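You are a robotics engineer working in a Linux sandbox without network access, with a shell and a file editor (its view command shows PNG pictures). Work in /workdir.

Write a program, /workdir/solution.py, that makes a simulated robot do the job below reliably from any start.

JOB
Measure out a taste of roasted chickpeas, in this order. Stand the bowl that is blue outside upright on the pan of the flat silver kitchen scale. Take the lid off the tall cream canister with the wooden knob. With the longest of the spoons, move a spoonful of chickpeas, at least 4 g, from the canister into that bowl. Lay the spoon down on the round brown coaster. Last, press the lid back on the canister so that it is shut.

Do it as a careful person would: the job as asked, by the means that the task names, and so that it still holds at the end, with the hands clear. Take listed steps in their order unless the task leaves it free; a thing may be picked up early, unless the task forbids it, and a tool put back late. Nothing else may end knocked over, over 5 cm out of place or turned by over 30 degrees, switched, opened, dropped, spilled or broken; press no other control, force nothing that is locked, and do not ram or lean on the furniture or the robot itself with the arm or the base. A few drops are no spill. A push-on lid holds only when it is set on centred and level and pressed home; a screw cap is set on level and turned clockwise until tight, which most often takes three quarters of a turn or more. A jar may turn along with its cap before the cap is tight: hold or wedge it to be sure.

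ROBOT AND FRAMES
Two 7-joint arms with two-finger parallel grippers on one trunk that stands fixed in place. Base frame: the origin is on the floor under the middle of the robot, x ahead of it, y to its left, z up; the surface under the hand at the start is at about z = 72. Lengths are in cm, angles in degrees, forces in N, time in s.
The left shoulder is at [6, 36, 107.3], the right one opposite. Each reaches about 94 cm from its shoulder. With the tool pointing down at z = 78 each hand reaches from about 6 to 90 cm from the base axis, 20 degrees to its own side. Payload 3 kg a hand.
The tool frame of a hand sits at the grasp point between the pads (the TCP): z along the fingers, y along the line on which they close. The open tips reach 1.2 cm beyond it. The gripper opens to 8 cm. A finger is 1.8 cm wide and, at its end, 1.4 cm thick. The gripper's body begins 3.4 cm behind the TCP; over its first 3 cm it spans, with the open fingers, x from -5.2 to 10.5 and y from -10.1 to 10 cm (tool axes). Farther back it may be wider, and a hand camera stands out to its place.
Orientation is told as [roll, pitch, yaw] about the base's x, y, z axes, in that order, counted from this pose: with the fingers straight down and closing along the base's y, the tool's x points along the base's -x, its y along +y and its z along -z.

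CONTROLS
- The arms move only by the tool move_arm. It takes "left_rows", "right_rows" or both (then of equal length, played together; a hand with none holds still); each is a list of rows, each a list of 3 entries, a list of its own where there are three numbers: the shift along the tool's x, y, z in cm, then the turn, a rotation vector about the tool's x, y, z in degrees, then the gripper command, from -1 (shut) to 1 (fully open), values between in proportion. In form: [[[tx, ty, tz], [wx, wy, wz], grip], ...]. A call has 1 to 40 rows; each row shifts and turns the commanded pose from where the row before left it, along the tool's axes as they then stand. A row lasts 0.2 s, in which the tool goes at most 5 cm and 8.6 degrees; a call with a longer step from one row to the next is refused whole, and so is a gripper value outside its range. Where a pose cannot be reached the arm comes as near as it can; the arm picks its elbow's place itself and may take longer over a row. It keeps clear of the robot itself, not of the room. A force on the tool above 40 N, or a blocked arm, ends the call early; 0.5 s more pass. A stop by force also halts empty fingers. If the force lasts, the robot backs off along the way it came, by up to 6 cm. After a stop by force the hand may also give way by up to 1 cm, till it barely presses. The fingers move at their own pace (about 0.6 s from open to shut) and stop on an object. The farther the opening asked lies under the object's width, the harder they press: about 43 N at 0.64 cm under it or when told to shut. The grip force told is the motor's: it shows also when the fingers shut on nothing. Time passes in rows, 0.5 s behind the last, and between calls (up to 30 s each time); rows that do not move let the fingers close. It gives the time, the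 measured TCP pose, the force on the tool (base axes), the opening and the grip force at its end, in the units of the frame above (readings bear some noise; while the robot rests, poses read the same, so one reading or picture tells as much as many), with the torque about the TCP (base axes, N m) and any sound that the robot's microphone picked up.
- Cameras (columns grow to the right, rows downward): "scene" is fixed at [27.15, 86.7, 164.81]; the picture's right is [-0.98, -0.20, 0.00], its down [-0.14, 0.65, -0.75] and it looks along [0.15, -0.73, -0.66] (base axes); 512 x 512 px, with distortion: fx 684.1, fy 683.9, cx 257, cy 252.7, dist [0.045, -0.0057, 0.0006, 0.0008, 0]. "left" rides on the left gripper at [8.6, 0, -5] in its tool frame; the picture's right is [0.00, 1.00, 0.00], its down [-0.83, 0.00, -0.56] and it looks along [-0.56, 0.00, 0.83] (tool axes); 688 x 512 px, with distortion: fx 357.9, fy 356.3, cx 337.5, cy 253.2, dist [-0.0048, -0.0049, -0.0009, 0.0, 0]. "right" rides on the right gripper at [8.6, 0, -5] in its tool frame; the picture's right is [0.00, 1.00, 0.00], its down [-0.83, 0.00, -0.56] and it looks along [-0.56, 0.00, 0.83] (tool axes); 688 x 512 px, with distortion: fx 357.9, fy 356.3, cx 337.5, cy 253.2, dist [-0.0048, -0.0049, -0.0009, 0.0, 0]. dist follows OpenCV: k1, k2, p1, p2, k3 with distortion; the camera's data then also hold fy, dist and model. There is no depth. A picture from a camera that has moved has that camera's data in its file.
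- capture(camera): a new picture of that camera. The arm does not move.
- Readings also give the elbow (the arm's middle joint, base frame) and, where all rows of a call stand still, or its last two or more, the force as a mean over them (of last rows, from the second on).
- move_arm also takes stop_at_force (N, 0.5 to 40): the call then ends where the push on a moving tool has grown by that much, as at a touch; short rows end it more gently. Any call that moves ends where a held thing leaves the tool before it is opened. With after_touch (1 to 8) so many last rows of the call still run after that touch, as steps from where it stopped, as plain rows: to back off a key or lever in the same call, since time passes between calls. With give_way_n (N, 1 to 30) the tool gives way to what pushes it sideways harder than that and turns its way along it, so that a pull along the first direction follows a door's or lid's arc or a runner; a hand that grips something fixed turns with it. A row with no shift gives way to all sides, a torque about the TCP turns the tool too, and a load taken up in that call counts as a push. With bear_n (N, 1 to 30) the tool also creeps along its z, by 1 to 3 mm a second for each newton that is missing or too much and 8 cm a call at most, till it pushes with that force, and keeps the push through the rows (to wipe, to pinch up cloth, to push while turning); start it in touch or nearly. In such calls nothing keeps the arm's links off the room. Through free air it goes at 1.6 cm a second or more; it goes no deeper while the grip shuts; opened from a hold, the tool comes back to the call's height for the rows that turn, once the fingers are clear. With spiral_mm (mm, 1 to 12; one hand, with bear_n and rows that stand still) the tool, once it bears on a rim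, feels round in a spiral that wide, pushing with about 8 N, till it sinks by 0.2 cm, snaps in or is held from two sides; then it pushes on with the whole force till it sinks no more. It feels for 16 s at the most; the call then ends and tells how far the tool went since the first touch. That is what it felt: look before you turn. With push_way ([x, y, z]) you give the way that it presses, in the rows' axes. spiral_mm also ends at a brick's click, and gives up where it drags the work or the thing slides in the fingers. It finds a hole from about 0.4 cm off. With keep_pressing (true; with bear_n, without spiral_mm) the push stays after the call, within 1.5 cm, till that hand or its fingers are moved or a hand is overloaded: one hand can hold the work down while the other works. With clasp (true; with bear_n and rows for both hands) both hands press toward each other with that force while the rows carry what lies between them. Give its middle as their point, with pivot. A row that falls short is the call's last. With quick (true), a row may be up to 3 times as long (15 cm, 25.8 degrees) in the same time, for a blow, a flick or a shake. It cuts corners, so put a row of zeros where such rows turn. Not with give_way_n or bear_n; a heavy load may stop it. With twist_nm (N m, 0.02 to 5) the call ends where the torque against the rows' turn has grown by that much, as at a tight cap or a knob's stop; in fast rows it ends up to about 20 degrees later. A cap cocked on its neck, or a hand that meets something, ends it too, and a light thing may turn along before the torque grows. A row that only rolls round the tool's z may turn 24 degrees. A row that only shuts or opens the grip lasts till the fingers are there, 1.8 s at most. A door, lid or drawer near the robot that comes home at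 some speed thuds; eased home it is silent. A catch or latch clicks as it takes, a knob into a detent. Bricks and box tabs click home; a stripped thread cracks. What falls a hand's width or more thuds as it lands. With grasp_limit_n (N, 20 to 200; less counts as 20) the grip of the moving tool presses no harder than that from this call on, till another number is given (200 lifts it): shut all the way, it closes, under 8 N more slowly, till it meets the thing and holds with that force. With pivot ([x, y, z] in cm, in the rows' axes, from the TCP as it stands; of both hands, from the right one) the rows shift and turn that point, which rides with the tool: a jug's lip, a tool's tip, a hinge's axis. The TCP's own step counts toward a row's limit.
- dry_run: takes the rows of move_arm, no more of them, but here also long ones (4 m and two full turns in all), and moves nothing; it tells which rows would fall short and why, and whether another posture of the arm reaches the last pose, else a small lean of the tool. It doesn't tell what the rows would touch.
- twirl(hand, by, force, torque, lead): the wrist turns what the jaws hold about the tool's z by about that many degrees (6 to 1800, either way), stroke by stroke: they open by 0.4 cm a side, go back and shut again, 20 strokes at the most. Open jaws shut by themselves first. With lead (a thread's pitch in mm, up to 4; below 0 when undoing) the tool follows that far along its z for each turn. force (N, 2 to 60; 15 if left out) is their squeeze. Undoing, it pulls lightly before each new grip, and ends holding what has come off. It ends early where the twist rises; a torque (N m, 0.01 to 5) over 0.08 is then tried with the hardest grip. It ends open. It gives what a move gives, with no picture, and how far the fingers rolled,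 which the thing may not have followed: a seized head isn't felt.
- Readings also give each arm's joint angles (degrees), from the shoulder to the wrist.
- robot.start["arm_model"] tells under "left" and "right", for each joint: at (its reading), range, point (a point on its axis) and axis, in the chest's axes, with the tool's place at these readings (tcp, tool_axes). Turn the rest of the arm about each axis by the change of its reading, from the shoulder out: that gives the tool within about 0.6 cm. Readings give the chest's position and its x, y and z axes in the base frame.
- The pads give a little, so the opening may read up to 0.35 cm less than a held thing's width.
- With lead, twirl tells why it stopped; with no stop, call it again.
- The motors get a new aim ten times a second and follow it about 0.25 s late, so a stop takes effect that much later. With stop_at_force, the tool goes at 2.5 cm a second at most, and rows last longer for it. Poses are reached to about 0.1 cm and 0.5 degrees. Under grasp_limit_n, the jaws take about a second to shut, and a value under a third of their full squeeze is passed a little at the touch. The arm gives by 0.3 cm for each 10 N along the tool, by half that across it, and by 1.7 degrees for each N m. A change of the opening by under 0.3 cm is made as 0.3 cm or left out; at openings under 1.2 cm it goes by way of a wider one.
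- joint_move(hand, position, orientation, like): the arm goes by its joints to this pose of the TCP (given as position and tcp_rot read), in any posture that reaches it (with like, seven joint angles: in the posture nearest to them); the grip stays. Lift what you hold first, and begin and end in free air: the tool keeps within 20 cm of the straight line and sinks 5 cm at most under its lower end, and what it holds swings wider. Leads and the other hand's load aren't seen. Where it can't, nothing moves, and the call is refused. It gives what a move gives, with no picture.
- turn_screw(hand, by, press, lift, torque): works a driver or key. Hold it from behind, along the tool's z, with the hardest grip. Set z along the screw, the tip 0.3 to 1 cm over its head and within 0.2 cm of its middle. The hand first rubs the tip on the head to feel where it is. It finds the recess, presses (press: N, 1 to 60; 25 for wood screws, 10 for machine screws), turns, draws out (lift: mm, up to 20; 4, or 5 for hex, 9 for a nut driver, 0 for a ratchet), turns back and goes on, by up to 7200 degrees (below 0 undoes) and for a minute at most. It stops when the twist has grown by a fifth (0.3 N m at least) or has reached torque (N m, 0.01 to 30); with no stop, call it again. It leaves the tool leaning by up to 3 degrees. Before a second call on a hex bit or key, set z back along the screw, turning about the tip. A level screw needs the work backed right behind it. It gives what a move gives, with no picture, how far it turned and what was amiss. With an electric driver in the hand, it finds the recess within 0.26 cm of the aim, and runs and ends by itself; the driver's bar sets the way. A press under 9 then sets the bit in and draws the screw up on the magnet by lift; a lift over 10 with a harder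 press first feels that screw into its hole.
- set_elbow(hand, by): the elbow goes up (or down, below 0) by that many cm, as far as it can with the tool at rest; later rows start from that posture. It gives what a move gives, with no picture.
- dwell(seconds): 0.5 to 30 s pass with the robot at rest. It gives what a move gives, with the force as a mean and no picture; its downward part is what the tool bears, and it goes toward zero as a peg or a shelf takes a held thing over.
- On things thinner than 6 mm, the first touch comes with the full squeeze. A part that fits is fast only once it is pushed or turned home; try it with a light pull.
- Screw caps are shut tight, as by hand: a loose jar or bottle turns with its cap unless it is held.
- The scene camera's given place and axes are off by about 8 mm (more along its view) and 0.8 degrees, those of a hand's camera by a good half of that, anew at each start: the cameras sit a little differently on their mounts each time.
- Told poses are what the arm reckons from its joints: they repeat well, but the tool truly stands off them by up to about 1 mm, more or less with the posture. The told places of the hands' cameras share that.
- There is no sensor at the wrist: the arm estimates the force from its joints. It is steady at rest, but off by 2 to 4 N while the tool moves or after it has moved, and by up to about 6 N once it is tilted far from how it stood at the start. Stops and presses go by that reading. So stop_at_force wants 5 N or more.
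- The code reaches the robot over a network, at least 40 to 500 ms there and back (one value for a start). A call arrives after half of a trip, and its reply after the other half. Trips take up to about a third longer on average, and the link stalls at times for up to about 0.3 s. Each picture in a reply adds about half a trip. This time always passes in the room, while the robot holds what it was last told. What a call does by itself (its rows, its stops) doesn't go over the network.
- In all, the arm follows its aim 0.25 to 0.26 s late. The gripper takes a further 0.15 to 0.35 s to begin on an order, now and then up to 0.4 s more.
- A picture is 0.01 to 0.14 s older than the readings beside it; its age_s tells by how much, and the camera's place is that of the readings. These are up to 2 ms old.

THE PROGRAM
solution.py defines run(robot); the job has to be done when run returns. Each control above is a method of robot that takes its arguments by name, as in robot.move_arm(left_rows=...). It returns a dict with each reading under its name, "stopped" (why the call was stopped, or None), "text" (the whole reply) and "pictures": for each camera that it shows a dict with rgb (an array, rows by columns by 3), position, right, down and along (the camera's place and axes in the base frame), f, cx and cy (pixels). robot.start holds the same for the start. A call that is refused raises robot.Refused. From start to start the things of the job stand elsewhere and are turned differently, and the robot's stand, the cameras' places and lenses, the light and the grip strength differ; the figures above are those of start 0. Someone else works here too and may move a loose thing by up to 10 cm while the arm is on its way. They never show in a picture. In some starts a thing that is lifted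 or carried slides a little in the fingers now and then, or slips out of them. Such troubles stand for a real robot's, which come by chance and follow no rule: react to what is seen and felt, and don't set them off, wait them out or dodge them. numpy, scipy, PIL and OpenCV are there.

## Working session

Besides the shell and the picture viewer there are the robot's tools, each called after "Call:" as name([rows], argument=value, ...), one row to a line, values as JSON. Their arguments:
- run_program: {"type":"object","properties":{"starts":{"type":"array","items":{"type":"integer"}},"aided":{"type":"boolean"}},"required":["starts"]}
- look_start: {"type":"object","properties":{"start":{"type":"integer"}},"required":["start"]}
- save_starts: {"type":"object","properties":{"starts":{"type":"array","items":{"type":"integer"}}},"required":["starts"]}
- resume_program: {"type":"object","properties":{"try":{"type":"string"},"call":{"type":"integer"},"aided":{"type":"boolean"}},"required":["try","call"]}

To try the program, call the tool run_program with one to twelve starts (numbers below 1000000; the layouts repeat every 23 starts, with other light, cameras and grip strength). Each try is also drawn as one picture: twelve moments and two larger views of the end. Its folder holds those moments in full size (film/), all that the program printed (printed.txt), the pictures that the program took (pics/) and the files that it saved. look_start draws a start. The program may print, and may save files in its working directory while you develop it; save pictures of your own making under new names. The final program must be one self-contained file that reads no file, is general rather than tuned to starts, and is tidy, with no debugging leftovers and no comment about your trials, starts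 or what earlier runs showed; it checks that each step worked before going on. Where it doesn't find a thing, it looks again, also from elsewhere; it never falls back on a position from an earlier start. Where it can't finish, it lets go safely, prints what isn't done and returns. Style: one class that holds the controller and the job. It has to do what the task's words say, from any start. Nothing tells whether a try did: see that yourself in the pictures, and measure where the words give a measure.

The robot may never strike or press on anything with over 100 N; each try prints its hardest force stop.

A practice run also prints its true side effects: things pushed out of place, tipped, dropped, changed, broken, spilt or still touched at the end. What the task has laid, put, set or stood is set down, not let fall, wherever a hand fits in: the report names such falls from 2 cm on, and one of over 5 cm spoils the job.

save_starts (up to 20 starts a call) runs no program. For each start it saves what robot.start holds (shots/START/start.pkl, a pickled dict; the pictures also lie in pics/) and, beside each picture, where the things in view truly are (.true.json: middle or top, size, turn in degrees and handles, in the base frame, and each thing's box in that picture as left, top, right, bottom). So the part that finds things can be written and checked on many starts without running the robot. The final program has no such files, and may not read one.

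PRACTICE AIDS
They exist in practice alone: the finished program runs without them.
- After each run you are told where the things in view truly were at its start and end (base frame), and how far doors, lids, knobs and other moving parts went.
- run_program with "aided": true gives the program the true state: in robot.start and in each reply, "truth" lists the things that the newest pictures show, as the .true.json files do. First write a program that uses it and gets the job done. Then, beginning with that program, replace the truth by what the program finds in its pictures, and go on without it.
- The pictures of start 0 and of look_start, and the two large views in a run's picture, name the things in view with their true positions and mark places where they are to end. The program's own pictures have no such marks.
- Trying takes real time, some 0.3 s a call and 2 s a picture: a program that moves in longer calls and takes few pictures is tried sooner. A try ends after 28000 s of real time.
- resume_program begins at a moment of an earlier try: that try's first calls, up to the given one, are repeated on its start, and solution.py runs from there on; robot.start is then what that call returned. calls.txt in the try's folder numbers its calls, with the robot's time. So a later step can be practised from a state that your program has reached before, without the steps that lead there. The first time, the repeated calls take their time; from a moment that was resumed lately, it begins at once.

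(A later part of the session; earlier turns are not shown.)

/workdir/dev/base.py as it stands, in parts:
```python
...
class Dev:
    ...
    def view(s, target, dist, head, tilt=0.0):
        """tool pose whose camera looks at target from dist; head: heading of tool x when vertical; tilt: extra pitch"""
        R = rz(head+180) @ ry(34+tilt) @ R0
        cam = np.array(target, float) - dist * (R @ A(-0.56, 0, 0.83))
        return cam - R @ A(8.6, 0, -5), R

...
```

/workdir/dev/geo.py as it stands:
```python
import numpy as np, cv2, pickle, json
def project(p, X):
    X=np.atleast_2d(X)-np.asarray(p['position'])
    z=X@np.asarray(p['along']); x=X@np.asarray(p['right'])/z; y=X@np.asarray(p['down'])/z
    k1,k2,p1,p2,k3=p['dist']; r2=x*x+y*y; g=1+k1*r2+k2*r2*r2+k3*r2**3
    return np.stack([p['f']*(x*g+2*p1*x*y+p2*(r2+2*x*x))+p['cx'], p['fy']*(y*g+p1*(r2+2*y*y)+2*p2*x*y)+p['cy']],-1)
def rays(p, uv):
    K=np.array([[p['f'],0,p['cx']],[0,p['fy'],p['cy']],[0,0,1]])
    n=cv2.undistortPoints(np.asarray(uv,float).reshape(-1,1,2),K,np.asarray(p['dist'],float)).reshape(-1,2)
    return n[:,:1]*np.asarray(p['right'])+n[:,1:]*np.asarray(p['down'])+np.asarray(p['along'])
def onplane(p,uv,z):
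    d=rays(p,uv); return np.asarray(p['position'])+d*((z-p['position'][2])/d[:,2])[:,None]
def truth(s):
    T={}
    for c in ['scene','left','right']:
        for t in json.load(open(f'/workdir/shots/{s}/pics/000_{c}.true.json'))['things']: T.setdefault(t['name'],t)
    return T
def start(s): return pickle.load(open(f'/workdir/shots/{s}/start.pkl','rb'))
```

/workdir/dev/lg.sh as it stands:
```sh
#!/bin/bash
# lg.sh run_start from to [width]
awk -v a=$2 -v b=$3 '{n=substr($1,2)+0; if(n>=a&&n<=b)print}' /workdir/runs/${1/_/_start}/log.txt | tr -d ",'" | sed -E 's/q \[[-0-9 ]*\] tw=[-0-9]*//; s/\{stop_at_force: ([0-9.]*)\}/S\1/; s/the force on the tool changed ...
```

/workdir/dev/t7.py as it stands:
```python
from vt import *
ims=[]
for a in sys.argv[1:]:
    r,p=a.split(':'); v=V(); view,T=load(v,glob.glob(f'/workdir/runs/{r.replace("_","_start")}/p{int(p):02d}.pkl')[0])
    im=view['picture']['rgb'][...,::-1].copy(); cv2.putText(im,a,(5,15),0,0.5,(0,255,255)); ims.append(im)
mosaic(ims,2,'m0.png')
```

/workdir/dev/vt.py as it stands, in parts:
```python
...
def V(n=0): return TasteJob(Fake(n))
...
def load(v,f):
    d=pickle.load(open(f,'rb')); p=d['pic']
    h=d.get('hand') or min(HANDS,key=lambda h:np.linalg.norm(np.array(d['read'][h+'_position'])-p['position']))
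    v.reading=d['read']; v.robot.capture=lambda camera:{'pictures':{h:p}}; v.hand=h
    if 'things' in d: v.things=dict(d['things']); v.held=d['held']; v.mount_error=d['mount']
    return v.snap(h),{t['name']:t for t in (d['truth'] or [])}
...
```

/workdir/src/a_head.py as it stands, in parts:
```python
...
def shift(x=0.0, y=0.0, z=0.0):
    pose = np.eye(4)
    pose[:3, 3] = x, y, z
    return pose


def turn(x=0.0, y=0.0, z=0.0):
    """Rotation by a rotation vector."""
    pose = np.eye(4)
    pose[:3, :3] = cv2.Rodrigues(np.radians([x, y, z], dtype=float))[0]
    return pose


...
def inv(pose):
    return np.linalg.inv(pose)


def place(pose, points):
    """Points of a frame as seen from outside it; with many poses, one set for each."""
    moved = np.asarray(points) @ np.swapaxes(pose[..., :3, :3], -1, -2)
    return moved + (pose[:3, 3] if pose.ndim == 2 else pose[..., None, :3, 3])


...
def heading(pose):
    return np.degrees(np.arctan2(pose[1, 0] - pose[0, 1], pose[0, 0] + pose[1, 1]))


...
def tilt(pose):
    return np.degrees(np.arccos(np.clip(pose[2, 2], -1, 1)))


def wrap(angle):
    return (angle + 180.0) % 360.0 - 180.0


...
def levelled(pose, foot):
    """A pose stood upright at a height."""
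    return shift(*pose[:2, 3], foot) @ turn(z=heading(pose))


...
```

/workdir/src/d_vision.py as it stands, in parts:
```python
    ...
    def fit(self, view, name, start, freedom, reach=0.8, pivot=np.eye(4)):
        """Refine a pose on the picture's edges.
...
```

```bash
cd /workdir; dev/lg.sh 025_116 88 124 190 | cut -c1-190; grep -n "^\[10[0-9] " runs/025_start116/log.txt | grep " mv" | cut -c1-220
```

```text
[88 141s] mv l 32 S10 [57.29 -9.15 87.91] d=0.12/0.3 F [-0.1 -0.4 0.7] w 0.96 
[89 141s] hold p28 spoon [0.54/110 0.95/157] [0.4 0.1 0.43] [ 0.6 -30.7 2.2] err=[0.32 -0.06 -0.06] tilt=23/21 yaw=-0
[90 145s] mv l 15 [56.73 -9.46 87.56] d=0.09/0.2 F [-2.2 0.0 1.4] w 0.96 
[92 152s] mv l 30 [39.34 -17.61 84.72] d=0.07/0.3 F [-1.5 -1.0 0.9] w 0.96 
[93 152s] hold p29 spoon [0.48/81 0.80/102] [ 0.13 -0.11 0.23] [ 0. -18.3 0.3] err=[0.16 -0.15 0.24] tilt=10/10 yaw=-0
[94 152s] look p30 bowl True [0.65/197 0.65/198] moved=0.34 err=[0.26 -0.15 0.0] tilt=0/0
[96 156s] mv l 6 [39.31 -17.88 84.59] d=0.01/0.3 F [-0.7 -1.1 0.9] w 0.96 
[97 156s] hold p31 spoon [0.83/104 0.84/106] [ 0. -0. 0.] [-0. -0. -0.] err=[0.11 -0.1 0.28] tilt=8/8 yaw=-0
[98 156s] look p32 bowl True [0.71/132] moved=0.06 err=[0.32 -0.17 0.0] tilt=0/0
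[99 157s] mv l 1 [39.41 -17.8 84.58] d=0.09/0.4 F [-0.6 -1.4 0.9] w 0.96 
[100 166s] mv l 34 S7.0 [47.98 -20.09 90.58] d=0.10/0.3 F [0.1 0.3 -1.6] w 0.96 
[101 167s] mv l 4 [47.9 -20.29 90.61] d=0.12/0.2 F [-0.2 0.4 -0.9] w 0.96 
[102 168s] mv l 3 [47.9 -20.28 90.59] d=0.02/0.1 F [-0.1 0.5 -1.1] w 0.96 
[103 170s] mv l 3 [47.96 -20.22 97.6] d=0.09/0.0 F [-1.1 0.7 -0.5] w 0.96 
[105 173s] mv l 13 [32.67 -16.01 92.13] d=0.07/0.4 F [-0.4 -0.8 0.0] w 0.96 
[106 173s] look p33 scale True [1.00/83] moved=0.03 err=[0.12 -0.2 0.0] tilt=0/0
[106 173s] display p33 341.0
[106 173s] STEP rest_spoon
[107 177s] mv l 15 [44.09 0.4 76.48] d=0.28/1.7 F [-0.2 -1.5 1.1] w 0.96 row 15 (left hand): the force on the tool passed its limit at 40 N (th
[107 177s] ERROR the left hand stopped short: stopped in row 15 (left hand): the force on the tool passed its limit at 40 N (the readings are from after the stop); the commanded pose is now 
[107 177s] RECOVER 
[108 179s] mv l 3 [44.13 0.37 78.48] d=0.05/0.6 F [-0.6 -1.3 0.4] w 0.96 
[109 180s] mv l 1 [44.3 0.36 76.58] d=0.22/0.5 F [0.2 -1.8 0.5] w 0.96 row 1 (left hand): the force on the tool passed its limit at 40 N (the
[109 180s] ERROR the left hand stopped short: stopped in row 1 (left hand): the force on the tool passed its limit at 40 N (the readings are from after the stop); the commanded pose is now t
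[109 180s] RECOVER 
[110 181s] mv l 3 [44.24 0.36 78.58] d=0.06/0.1 F [-0.3 -1.4 0.0] w 0.96 
[111 182s] mv l 1 [44.42 0.28 76.57] d=0.23/0.5 F [-0.8 -2.1 0.7] w 0.96 row 1 (left hand): the force on the tool passed its limit at 40 N (the
[111 182s] ERROR the left hand stopped short: stopped in row 1 (left hand): the force on the tool passed its limit at 40 N (the readings are from after the stop); the commanded pose is now t
[111 182s] RECOVER 
[112 184s] mv l 3 [44.37 0.28 78.62] d=0.07/0.1 F [-0.5 -0.6 -1.1] w 0.96 
[113 185s] mv l 1 [44.34 0.42 76.56] d=0.21/0.5 F [-0.9 -0.6 1.7] w 0.96 row 1 (left hand): the force on the tool passed its limit at 40 N (the
[113 185s] ERROR the left hand stopped short: stopped in row 1 (left hand): the force on the tool passed its limit at 40 N (the readings are from after the stop); the commanded pose is now t
[113 185s] RECOVER 
[114 186s] mv l 3 [44.31 0.42 78.6] d=0.05/0.2 F [-1.2 -0.9 -0.5] w 0.96 
[115 188s] mv l 1 [44.38 0.3 76.6] d=0.25/0.5 F [-0.2 -1.9 1.2] w 0.96 row 1 (left hand): the force on the tool passed its limit at 40 N (the
[115 188s] ERROR the left hand stopped short: stopped in row 1 (left hand): the force on the tool passed its limit at 40 N (the readings are from after the stop); the commanded pose is now t
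[115 188s] RECOVER 
[116 189s] mv l 3 [44.34 0.3 78.57] d=0.05/0.2 F [-2.0 -1.5 -0.7] w 0.96 
[117 190s] mv l 1 [44.33 0.37 76.57] d=0.21/0.4 F [-0.6 -1.7 0.1] w 0.96 row 1 (left hand): the force on the tool passed its limit at 40 N (the
[117 190s] ERROR the left hand stopped short: stopped in row 1 (left hand): the force on the tool passed its limit at 40 N (the readings are from after the stop); the commanded pose is now t
[117 190s] STEP withdraw
[118 192s] mv l 4 [39.55 2.72 76.62] d=0.30/0.5 F [3.2 -4.3 6.7] w 0.96 
[119 192s] hold p34 spoon [0.80/101 0.86/108] [ 0. -0. 0.] [-0. -0. -0.] err=[0.15 -0.11 0.28] tilt=1/0 yaw=0
[120 197s] mv l 18 S6 [39.88 2.63 73.9] d=0.39/0.5 F [0.0 0.1 0.6] w 0.89 row 18 (left hand): FORCE
[121 198s] mv l 3 [39.88 2.63 73.9] d=0.00/0.0 F [0.1 -0.1 0.5] w 2.59 
[122 201s] mv l 10 [39.92 2.51 86.91] d=0.13/0.1 F [0.7 -1.9 -0.5] w 2.59 
[123 201s] look p35 spoon True [0.90/169] moved=0.51 err=[0.12 -0.05 0.0] tilt=0/4 yaw=0
[124 208s] mv l 30 [31.95 51.94 115.05] d=0.09/0.2 F [-0.9 0.3 0.0] w 2.59 
95:[100 166s]  mv l 34 {'stop_at_force': 7.0} [47.98, -20.09, 90.58] d=0.10/0.3 F [0.1, 0.3, -1.6] w 0.96 q [25, 42, 34, 91, -29, 54, -123] tw=-138  
96:[101 167s]  mv l 4  [47.9, -20.29, 90.61] d=0.12/0.2 F [-0.2, 0.4, -0.9] w 0.96 q [26, 42, 34, 90, -29, 55, -123] tw=-138  
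97:[102 168s]  mv l 3  [47.9, -20.28, 90.59] d=0.02/0.1 F [-0.1, 0.5, -1.1] w 0.96 q [26, 42, 34, 90, -29, 55, -123] tw=-138  
98:[103 170s]  mv l 3  [47.96, -20.22, 97.6] d=0.09/0.0 F [-1.1, 0.7, -0.5] w 0.96 q [24, 37, 37, 88, -25, 62, -125] tw=-138  
99:[105 173s]  mv l 13  [32.67, -16.01, 92.13] d=0.07/0.4 F [-0.4, -0.8, 0.0] w 0.96 q [33, 21, 35, 119, -44, 49, -68] tw=-76  
103:[107 177s]  mv l 15  [44.09, 0.4, 76.48] d=0.28/1.7 F [-0.2, -1.5, 1.1] w 0.96 q [40, 39, 8, 143, -163, 83, -3] tw=2  row 15 (left hand): the force on the tool passed its limit at 40 N (th
106:[108 179s]  mv l 3  [44.13, 0.37, 78.48] d=0.05/0.6 F [-0.6, -1.3, 0.4] w 0.96 q [40, 35, 8, 144, -163, 82, -3] tw=2  
107:[109 180s]  mv l 1  [44.3, 0.36, 76.58] d=0.22/0.5 F [0.2, -1.8, 0.5] w 0.96 q [40, 39, 8, 143, -163, 84, -2] tw=3  row 1 (left hand): the force on the tool passed its limit at 40 N (the
```

```bash
cd /workdir; dev/lg.sh 025_113 76 135 150
```

```text
[76 133s] mv r 3 [36.02 -3.95 73.58] d=0.01/0.0 F [1.3 0.9 0.2] w 1.01 
[77 133s] grasp p24 spoon True [0.97/176 0.99/178] err=[-0.16 -0.06 0.0] tilt=0/1 yaw=-1 in_hand [3.73 0.14 3.04] bias [ 0.09 -0. 0.29] [-0. -2.6 -0. 
[78 135s] mv r 4 [36.03 -4.01 76.49] d=0.11/0.1 F [0.2 1.4 -0.7] w 1.01 
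[79 135s] hold p25 spoon [0.84/150 1.00/179] [-0.04 -0.01 0.04] [-0. 0.3 0.6] err=[-0.17 -0.21 0.07] tilt=0/2 yaw=-0
[81 141s] mv r 20 [64.58 3.25 88.23] d=0.18/0.3 F [0.5 1.6 0.8] w 1.01 
[82 141s] hold p26 spoon [0.74/132 0.96/176] [0.01 0.07 0.04] [-0. -0.2 0.3] err=[-0.22 -0.06 0.2] tilt=8/5 yaw=-0
[83 141s] look p27 canister True [0.86/120] moved=0.39 err=[-0.29 0.0 0.05] tilt=0/0
[84 144s] mv r 1 [64.35 2.98 88.39] d=0.08/0.2 F [1.5 2.6 -0.3] w 1.01 
[85 147s] mv r 11 [66.18 -0.24 98.83] d=0.04/0.3 F [-0.2 1.6 -1.1] w 1.01 
[86 150s] mv r 14 S7.0 [66.18 -0.31 92.55] d=0.05/0.5 F [0.4 2.1 -1.2] w 1.01 
[87 154s] mv r 15 S10 [67.2 -1.89 88.4] d=0.09/0.5 F [0.3 1.7 0.3] w 1.01 
[88 161s] mv r 32 S10 [64.3 2.97 87.85] d=0.05/0.5 F [0.1 0.8 0.4] w 1.01 
[89 161s] hold p28 spoon [0.67/121 0.91/176] [0.06 0.02 0.23] [ -0. -17.9 -0.1] err=[-0.23 -0.05 0.55] tilt=10/18 yaw=-1
[90 165s] mv r 9 [64.23 3.2 87.88] d=0.06/0.3 F [-0.4 1.5 1.7] w 1.01 
[92 168s] mv r 37 [60.43 0.04 89.59] d=23.30/12.4 F [0.4 2.9 1.6] w 0.0 row 8 (right hand): the held thing left the tool; the commanded pose i
[92 168s] ERROR the spoon slipped out of the fingers [serve:1278 pour:1251 hover:1088 carry:1078 travel:391 go:334 move:330 play:304 send:1404 send:29
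[92 168s] RECOVER 
[93 170s] mv r 3 [60.43 0.03 89.6] d=0.01/0.1 F [0.4 2.8 1.4] w 2.6 
[94 172s] mv r 6 [60.44 0.06 97.59] d=0.03/0.1 F [0.4 2.9 0.4] w 2.6 
[95 172s] look p29 spoon True [0.00/17 0.58/99 0.62/24 0.65/109] moved=3.43 err=[0.18 -0.05 -0.36] tilt=30/39 yaw=4
[96 182s] mv r 21 [32.03 -52.06 114.94] d=0.09/0.1 F [-0.4 1.3 -0.7] w 2.6 
[97 188s] mv l 22 [59.54 -6.64 101.73] d=0.09/0.2 F [0.6 0.1 -2.7] w 2.58 
[98 188s] look p30 spoon True [0.61/80 0.61/41 0.62/20 0.62/26] moved=1.17 err=[-1.06 0.2 0.3] tilt=30/40 yaw=2
[99 194s] mv l 1 [58.45 -6.08 99.58] d=0.11/0.3 F [1.1 -1.2 -1.7] w 2.58 
[100 198s] mv l 15 S7.0 [58.47 -6.02 92.46] d=0.06/0.3 F [1.0 -0.3 -3.1] w 2.58 
[101 198s] look p31 spoon False [0.45/61 0.62/47 0.66/29 0.69/20] moved=0.00 err=[-1.06 0.2 0.3] tilt=30/40 yaw=2
[102 205s] mv l 4 [58.4 -6.05 102.39] d=0.10/0.1 F [-0.1 -0.1 -1.8] w 2.58 
[103 205s] look p32 spoon True [0.54/59 0.62/20 0.68/19 0.70/21] moved=0.05 err=[-1.04 0.2 0.39] tilt=30/40 yaw=1
[104 212s] mv l 1 [58.49 -6.05 102.49] d=0.03/0.2 F [2.3 1.2 -2.7] w 2.58 
[105 212s] look p33 spoon True [0.53/63 0.64/21 0.65/30 0.71/26] moved=0.07 err=[-1.06 0.19 0.4] tilt=30/41 yaw=3
[106 218s] mv l 1 [58.37 -6.29 99.53] d=0.11/0.2 F [0.8 0.5 -1.9] w 2.58 
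[107 222s] mv l 15 S7.0 [58.42 -6.27 92.51] d=0.07/0.2 F [1.1 -1.1 -1.7] w 2.58 
[108 222s] look p34 spoon True [0.33/44 0.71/20 0.72/21 0.72/21] moved=4.87 err=[1.88 -3.24 -0.47] tilt=30/41 yaw=58
[109 228s] mv l 4 [58.37 -6.19 102.52] d=0.09/0.2 F [3.6 -0.3 -2.1] w 2.58 
[110 228s] look p35 spoon False [0.28/33 0.58/18 0.60/18 0.62/38] moved=0.00 err=[1.88 -3.24 -0.47] tilt=30/41 yaw=58
[112 239s] mv l 19 [61.48 -7.23 105.78] d=0.02/0.2 F [-0.1 0.6 -2.3] w 2.58 
[113 239s] look p36 spoon True [0.29/42 0.76/110 0.81/28 0.95/33] moved=4.38 err=[-0.35 0.17 -0.07] tilt=30/41 yaw=4
[114 249s] mv l 19 [59.3 -6.34 101.98] d=0.09/0.3 F [2.3 -0.8 -2.4] w 2.58 
[115 249s] look p37 spoon True [0.57/72 0.55/26 0.56/29 0.57/31] moved=0.92 err=[-1.26 0.22 0.46] tilt=30/41 yaw=2
[116 255s] mv l 1 [58.22 -6.19 99.5] d=0.16/0.3 F [0.6 -0.7 -1.3] w 2.58 
[117 259s] mv l 14 S7.0 [58.37 -6.03 92.5] d=0.08/0.3 F [1.6 0.6 -0.7] w 2.58 
[118 259s] look p38 spoon False [0.39/52 0.73/22 0.74/23 0.79/26] moved=0.00 err=[-1.26 0.22 0.46] tilt=30/41 yaw=2
[119 266s] mv l 4 [58.47 -6.05 102.51] d=0.10/0.1 F [2.5 2.4 -4.5] w 2.58 
[120 266s] look p39 spoon True [0.49/58 0.63/19 0.68/21 0.76/29] moved=0.09 err=[-1.35 0.24 0.5] tilt=30/41 yaw=3
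[121 272s] mv l 1 [58.2 -6.05 102.6] d=0.10/0.4 F [1.5 2.4 -4.9] w 2.58 
[122 272s] look p40 spoon False [0.43/50 0.64/25 0.64/27 0.69/22] moved=0.00 err=[-1.35 0.24 0.5] tilt=30/42 yaw=3
[124 282s] mv l 17 [58.0 -5.74 106.73] d=0.04/0.4 F [0.4 0.9 -3.3] w 2.58 
[125 282s] look p41 spoon True [0.53/71 0.53/32 0.62/83 0.65/88] moved=1.04 err=[-0.32 0.11 0.01] tilt=30/42 yaw=4
[126 292s] mv l 17 [59.29 -6.47 99.02] d=0.04/0.4 F [1.5 0.3 -0.7] w 2.58 
[127 296s] mv l 15 S7.0 [59.3 -6.5 91.97] d=0.05/0.3 F [0.5 1.7 -1.3] w 2.58 
[128 296s] look p42 spoon True [0.44/56 0.77/23 0.79/23 0.79/23] moved=0.35 err=[-0.07 0.09 -0.19] tilt=30/42 yaw=-0
[129 306s] mv l 19 S6 [59.59 -6.1 87.78] d=0.07/0.3 F [1.0 0.7 -1.9] w 2.58 
[130 307s] mv l 1 [59.6 -6.1 87.96] d=0.03/0.0 F [1.8 1.1 -1.6] w 2.58 
[131 308s] mv l 3 [59.6 -6.1 87.96] d=0.00/0.0 F [2.0 1.1 -1.6] w 0.0 
[132 310s] mv l 3 [59.6 -6.1 87.96] d=0.00/0.0 F [1.9 1.0 -1.5] w 2.6 
[133 312s] mv l 5 [59.6 -6.16 100.91] d=0.08/0.2 F [1.2 0.3 -2.6] w 2.6 
[134 312s] look p43 spoon False [0.00/5 0.59/23 0.65/22 0.69/22] moved=0.00 err=[-0.52 0.04 -12.1] tilt=0/42 yaw=-0
```

```bash
cd /workdir/dev; python3 t7.py 025_113:29 025_113:30 025_113:31 025_113:36 025_113:42 025_113:43; python3 -c "
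import cv2; a=cv2.imread('m0.png'); cv2.imwrite('m0.png',cv2.resize(a,None,fx=.75,fy=.75,interpolation=cv2.INTER_AREA))"
```

```text
(no output)
```

View /workdir/dev/m0.png

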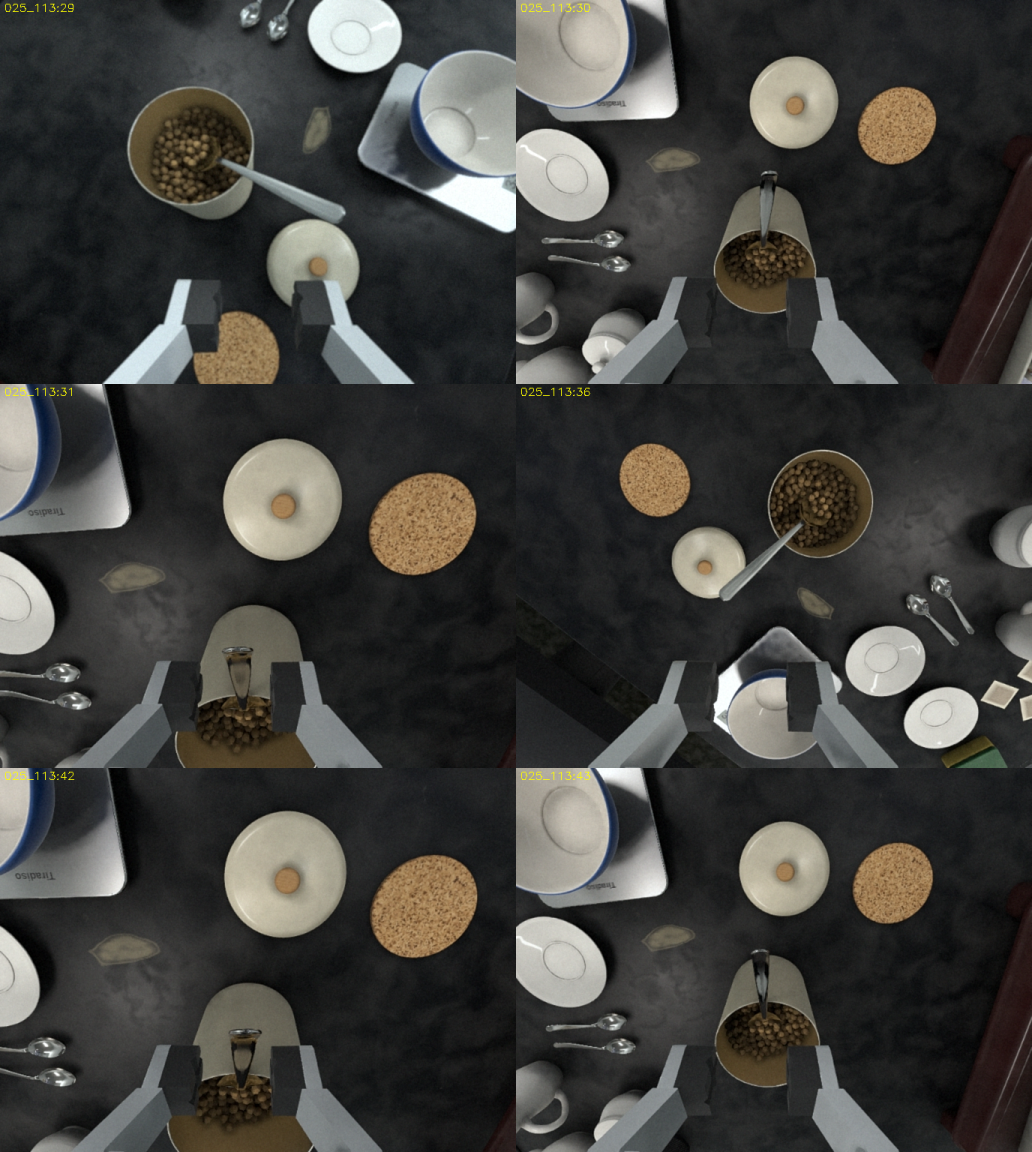

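```bash
cd /workdir/dev; cat > t37.py <<'EOF'
from vt import *
F=[]
for r in ('025_start113','022_start70','021_start70','020_start70','019_start70'):
    for f in sorted(glob.glob(f'/workdir/runs/{r}/p*.pkl'),key=lambda f:int(f.split('/p')[-1][:-4])):
        d=pickle.load(open(f,'rb')); t={x['name']:x for x in d['truth']}.get('spoon')
        if t and not d['held'] and t['centre'][2]>80: F.append(f)
print(len(F))
rng=np.random.default_rng(0); PIV=shift(-0.9,0,1.14); seen=set()
for f in F:
    v=V(); view,T=load(v,f); t=T['spoon']; true=shift(*t['centre'])@turn(z=t['yaw'])@turn(y=t['tilt'])@shift(z=-0.9)
    eye=place(inv(levelled(true,true[2,3])),view['camera'][:3,3]); key=(f.split('/')[-2],*np.round(eye/4))
    if key in seen: continue
    seen.add(key); can=v.things['canister']; v.spoon_fell=True
    G=[can@turn(z=yaw)@shift(y=a)@shift(-5.2,0,13.5)@turn(y=p)@inv(PIV) for p in (28,40) for yaw in range(0,360,6) for a in (-1.8,0,1.8) if abs(wrap(yaw+heading(can)-t['yaw']))<25]
    out=[]
    for fr in ((1,2,0,0,8,10),(1,2,0.3,8,8,10)):
        R=[v.fit(view,'spoon',g,np.array(fr),0.8,PIV) for g in G]; p,s,e=max(R,key=lambda r:r[1]*min(len(r[2]),100))
        err=place(inv(true)@p,(-5,0,0.5))-(-5,0,0.5); out.append(f"{s:.2f}/{len(e):3d} e={err.round(1)} dp={tilt(p)-t['tilt']:.0f}")
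    print(f.split('/')[-2][:3],f.split('/')[-1][:-4],eye.round(),t['tilt'],'|'.join(out),flush=True)
EOF
timeout 570 python3 t37.py
```

```text
349
025 p29 [-4.  4. 23.] 39 0.77/122 e=[ 0.  -0.1 -0.3] dp=1|0.80/127 e=[-0.2  0.   0.2] dp=2
025 p30 [-12.  -0.  24.] 40 0.88/ 80 e=[ 0.7  0.1 -0.5] dp=-2|0.86/ 81 e=[ 0.6  0.  -0.4] dp=-1
025 p31 [-13.   1.  15.] 40 0.80/ 55 e=[ 1.6  0.  -0.5] dp=-1|0.91/ 59 e=[ 0.7  0.1 -0.3] dp=-0
025 p36 [ 1.  4. 29.] 41 0.85/114 e=[ 0.3  0.1 -0.5] dp=-1|0.82/111 e=[ 0.2  0.1 -0.3] dp=-1
025 p41 [-4.  6. 30.] 42 0.88/103 e=[ 0.4 -0.  -0.4] dp=-2|0.85/100 e=[ 0.3  0.  -0.3] dp=-1
025 p44 [-5.  5. 18.] 42 0.79/149 e=[ 0.5 -0.2 -0.5] dp=-1|0.84/162 e=[ 0.1  0.  -0.1] dp=-0
025 p45 [ 5. -5. 22.] 42 0.85/178 e=[-0.   0.2 -0.8] dp=-5|0.83/171 e=[-0.   0.2 -0.7] dp=-4
025 p47 [-3.  6. 30.] 42 0.83/101 e=[ 0.4 -0.1 -0.4] dp=-1|0.86/107 e=[ 0.3 -0.  -0.3] dp=-1
025 p64 [-12.   3.  14.] 43 0.60/ 36 e=[ 0.8 -0.2 -0.6] dp=-2|0.82/ 41 e=[1.4 0.  0.2] dp=3
025 p65 [-12.   3.  24.] 43 0.64/ 69 e=[ 0.6 -0.1 -1.1] dp=-12|0.64/ 72 e=[ 0.5 -0.  -1.1] dp=-12
025 p67 [ 7.  2. 34.] 43 0.70/ 86 e=[ 0.1  0.2 -0.5] dp=-1|0.66/ 85 e=[ 0.4  0.1 -1. ] dp=-9
025 p81 [ 7.  2. 33.] 44 0.76/ 92 e=[ 0.   0.1 -0.5] dp=-1|0.74/ 89 e=[ 0.   0.1 -0.5] dp=-1
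025 p85 [ 11. -16.  25.] 44 0.75/ 30 e=[-0.1 -1.6 -0.7] dp=-4|0.70/ 33 e=[ 0.   0.2 -1.7] dp=-17
025 p86 [12.  0. 30.] 44 0.73/ 68 e=[ 0.3 -0.2 -1.2] dp=-12|0.72/ 66 e=[ 0.3 -0.2 -1.2] dp=-12
022 p01 [ 2. -7. 21.] 36 0.73/163 e=[-0.3 -0.2 -0.1] dp=4|0.72/159 e=[-0.2 -0.1 -0.3] dp=5
022 p02 [-4. -5. 17.] 36 0.78/136 e=[-0.  -0.1 -0.2] dp=4|0.79/130 e=[ 0.3  0.  -0.4] dp=6
022 p03 [  9. -11.  21.] 36 0.80/108 e=[ 0.3 -0.3  0.1] dp=8|0.77/104 e=[ 0.3 -0.3  0.1] dp=9
022 p04 [-13.  -0.  24.] 36 0.81/ 93 e=[ 0.  -0.1 -0.6] dp=-4|0.84/ 95 e=[-0.2 -0.1 -0.4] dp=-3
022 p05 [-13.  -1.  14.] 36 0.79/ 69 e=[ 1.5 -0.1 -0.6] dp=1|0.77/ 68 e=[ 0.8 -0.  -0.3] dp=2
021 p07 [ 4. -0. 24.] 30 0.86/143 e=[ 1.2 -0.1  0.9] dp=13|0.88/144 e=[ 1.1 -0.1  1.1] dp=14
021 p08 [-12.  -0.  24.] 30 0.60/ 67 e=[ 0.1 -0.  -0.1] dp=1|0.61/ 68 e=[ 0.2 -0.  -0.1] dp=1
021 p09 [-13.  -0.  14.] 31 0.95/123 e=[-0.  -0.  -0.1] dp=-1|0.88/116 e=[ 0.6 -0.  -0.4] dp=-2
021 p20 [ 7. -0. 22.] 35 0.91/ 62 e=[ 1.5  0.1 -0.2] dp=-2|0.90/ 65 e=[1.3 0.1 0. ] dp=-0
021 p22 [-12.   0.  14.] 35 0.74/102 e=[ 0.8  0.1 -0.4] dp=-5|0.74/101 e=[ 1.1  0.1 -0.5] dp=-5
020 p07 [ 4. -0. 24.] 31 0.85/140 e=[ 1.2 -0.1  1. ] dp=13|0.85/141 e=[ 1.2 -0.1  1.1] dp=13
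020 p08 [-12.  -0.  24.] 32 0.55/ 57 e=[ 0.7 -0.   0.3] dp=4|0.57/ 66 e=[ 0.4  0.  -0.3] dp=-4
020 p09 [-13.   0.  14.] 32 0.71/ 94 e=[ 0.5  0.  -0.4] dp=-3|0.65/ 92 e=[ 0.7  0.  -0.5] dp=-3
020 p10 [-12.  -0.  10.] 33 0.00/  2 e=[ 1.   2.1 -0.5] dp=-5|0.00/  2 e=[ 1.   2.1 -0.5] dp=-5
020 p12 [-3.  7. 17.] 33 0.71/153 e=[0.5 0.1 0.2] dp=4|0.77/157 e=[0.7 0.2 0.5] dp=6
020 p14 [-0.  7. 29.] 34 0.75/107 e=[ 0.4 -0.2 -0.8] dp=-10|0.77/110 e=[ 0.4 -0.3 -0.9] dp=-10
020 p31 [-12.  -0.  10.] 35 0.00/  5 e=[ 0.7  2.2 -0.6] dp=-7|0.00/  5 e=[ 0.7  2.2 -0.6] dp=-7
020 p43 [-1. -8. 21.] 36 0.83/168 e=[ 0.1 -0.2 -0. ] dp=1|0.87/176 e=[-0.  -0.3  0.3] dp=2
019 p07 [ 3.  1. 24.] 26 0.92/141 e=[ 0.2 -0.   0.5] dp=10|0.93/144 e=[ 0.2 -0.   0.7] dp=11
019 p08 [-7. -0. 27.] 26 0.70/ 95 e=[-0.1  0.  -0.1] dp=3|0.71/ 88 e=[-0.7 -0.   0.9] dp=14
019 p09 [-8. -0. 17.] 27 0.72/126 e=[ 0.   0.  -0.4] dp=-1|0.84/148 e=[-0.5 -0.   0.5] dp=3
019 p11 [-10.   0.  25.] 27 0.67/ 87 e=[ 0.1  0.  -0.2] dp=-0|0.65/ 84 e=[ 0.   0.  -0.1] dp=0
019 p12 [-11.   0.  15.] 27 0.83/132 e=[ 0.2 -0.  -0.3] dp=-0|0.87/140 e=[-0. -0. -0.] dp=0
019 p14 [ 6.  0. 19.] 28 0.92/137 e=[ 0.7 -0.1  0.8] dp=15|0.94/142 e=[ 0.6 -0.1  1.1] dp=20
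019 p15 [8. 0. 8.] 28 0.85/197 e=[-0.4 -0.1 -0.4] dp=-2|0.84/220 e=[-0.6 -0.1  0.1] dp=9
019 p16 [ 8.  0. 18.] 28 0.61/ 96 e=[-1.2  0.6 -0.2] dp=3|0.63/101 e=[-1.   0.6  0.3] dp=9
019 p17 [-6.  0. 25.] 28 0.80/113 e=[ 0.3 -0.  -0.1] dp=3|0.79/100 e=[-0.6  0.   0.9] dp=13
019 p20 [ 6. -0. 20.] 29 0.96/128 e=[ 0.5 -0.2  0.6] dp=13|0.95/127 e=[ 0.4 -0.2  0.7] dp=11
019 p37 [ 1.  7. 27.] 31 0.73/117 e=[-0.4 -0.1 -0.7] dp=-4|0.74/116 e=[-0.5 -0.1 -0.7] dp=-5
019 p39 [ 3.  7. 27.] 31 0.67/112 e=[-1.1 -0.2 -1.1] dp=-11|0.67/107 e=[-1.1 -0.2 -1. ] dp=-8
019 p40 [ 9.  0. 31.] 31 0.55/ 83 e=[-0.7  0.1 -0.4] dp=-2|0.56/ 82 e=[-0.7 -0.3 -0.5] dp=-2
019 p41 [-5. -0. 15.] 32 0.86/189 e=[-1.  -0.   0.2] dp=7|0.81/195 e=[-1.  -0.1  0.7] dp=1
019 p42 [-5. -0. 25.] 32 0.75/116 e=[ 0.1  0.  -0.4] dp=-2|0.82/117 e=[-0.7 -0.1  0.7] dp=10
019 p59 [ 1.  7. 26.] 33 0.58/102 e=[-1.3 -0.4 -1.4] dp=-13|0.58/ 99 e=[-1.4 -0.4 -1.3] dp=-12
019 p61 [ 3.  6. 26.] 33 0.55/ 85 e=[-0.7 -1.3 -0.7] dp=-4|0.55/ 91 e=[-1.2 -0.1  0. ] dp=7
019 p79 [-6.  1. 13.] 32 0.85/174 e=[-0.5 -0.2 -0.8] dp=-5|0.80/163 e=[-0.7 -0.   0.1] dp=-0
019 p98 [-10.  -0.  14.] 35 0.73/131 e=[-0.3  0.1 -0.5] dp=-4|0.83/136 e=[ 0.3  0.1 -0.5] dp=-2
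019 p144 [-10.  -0.   9.] 35 0.77/ 34 e=[-1.2  0.9 -0. ] dp=5|0.76/ 34 e=[-1.2  0.9 -0.1] dp=5
```

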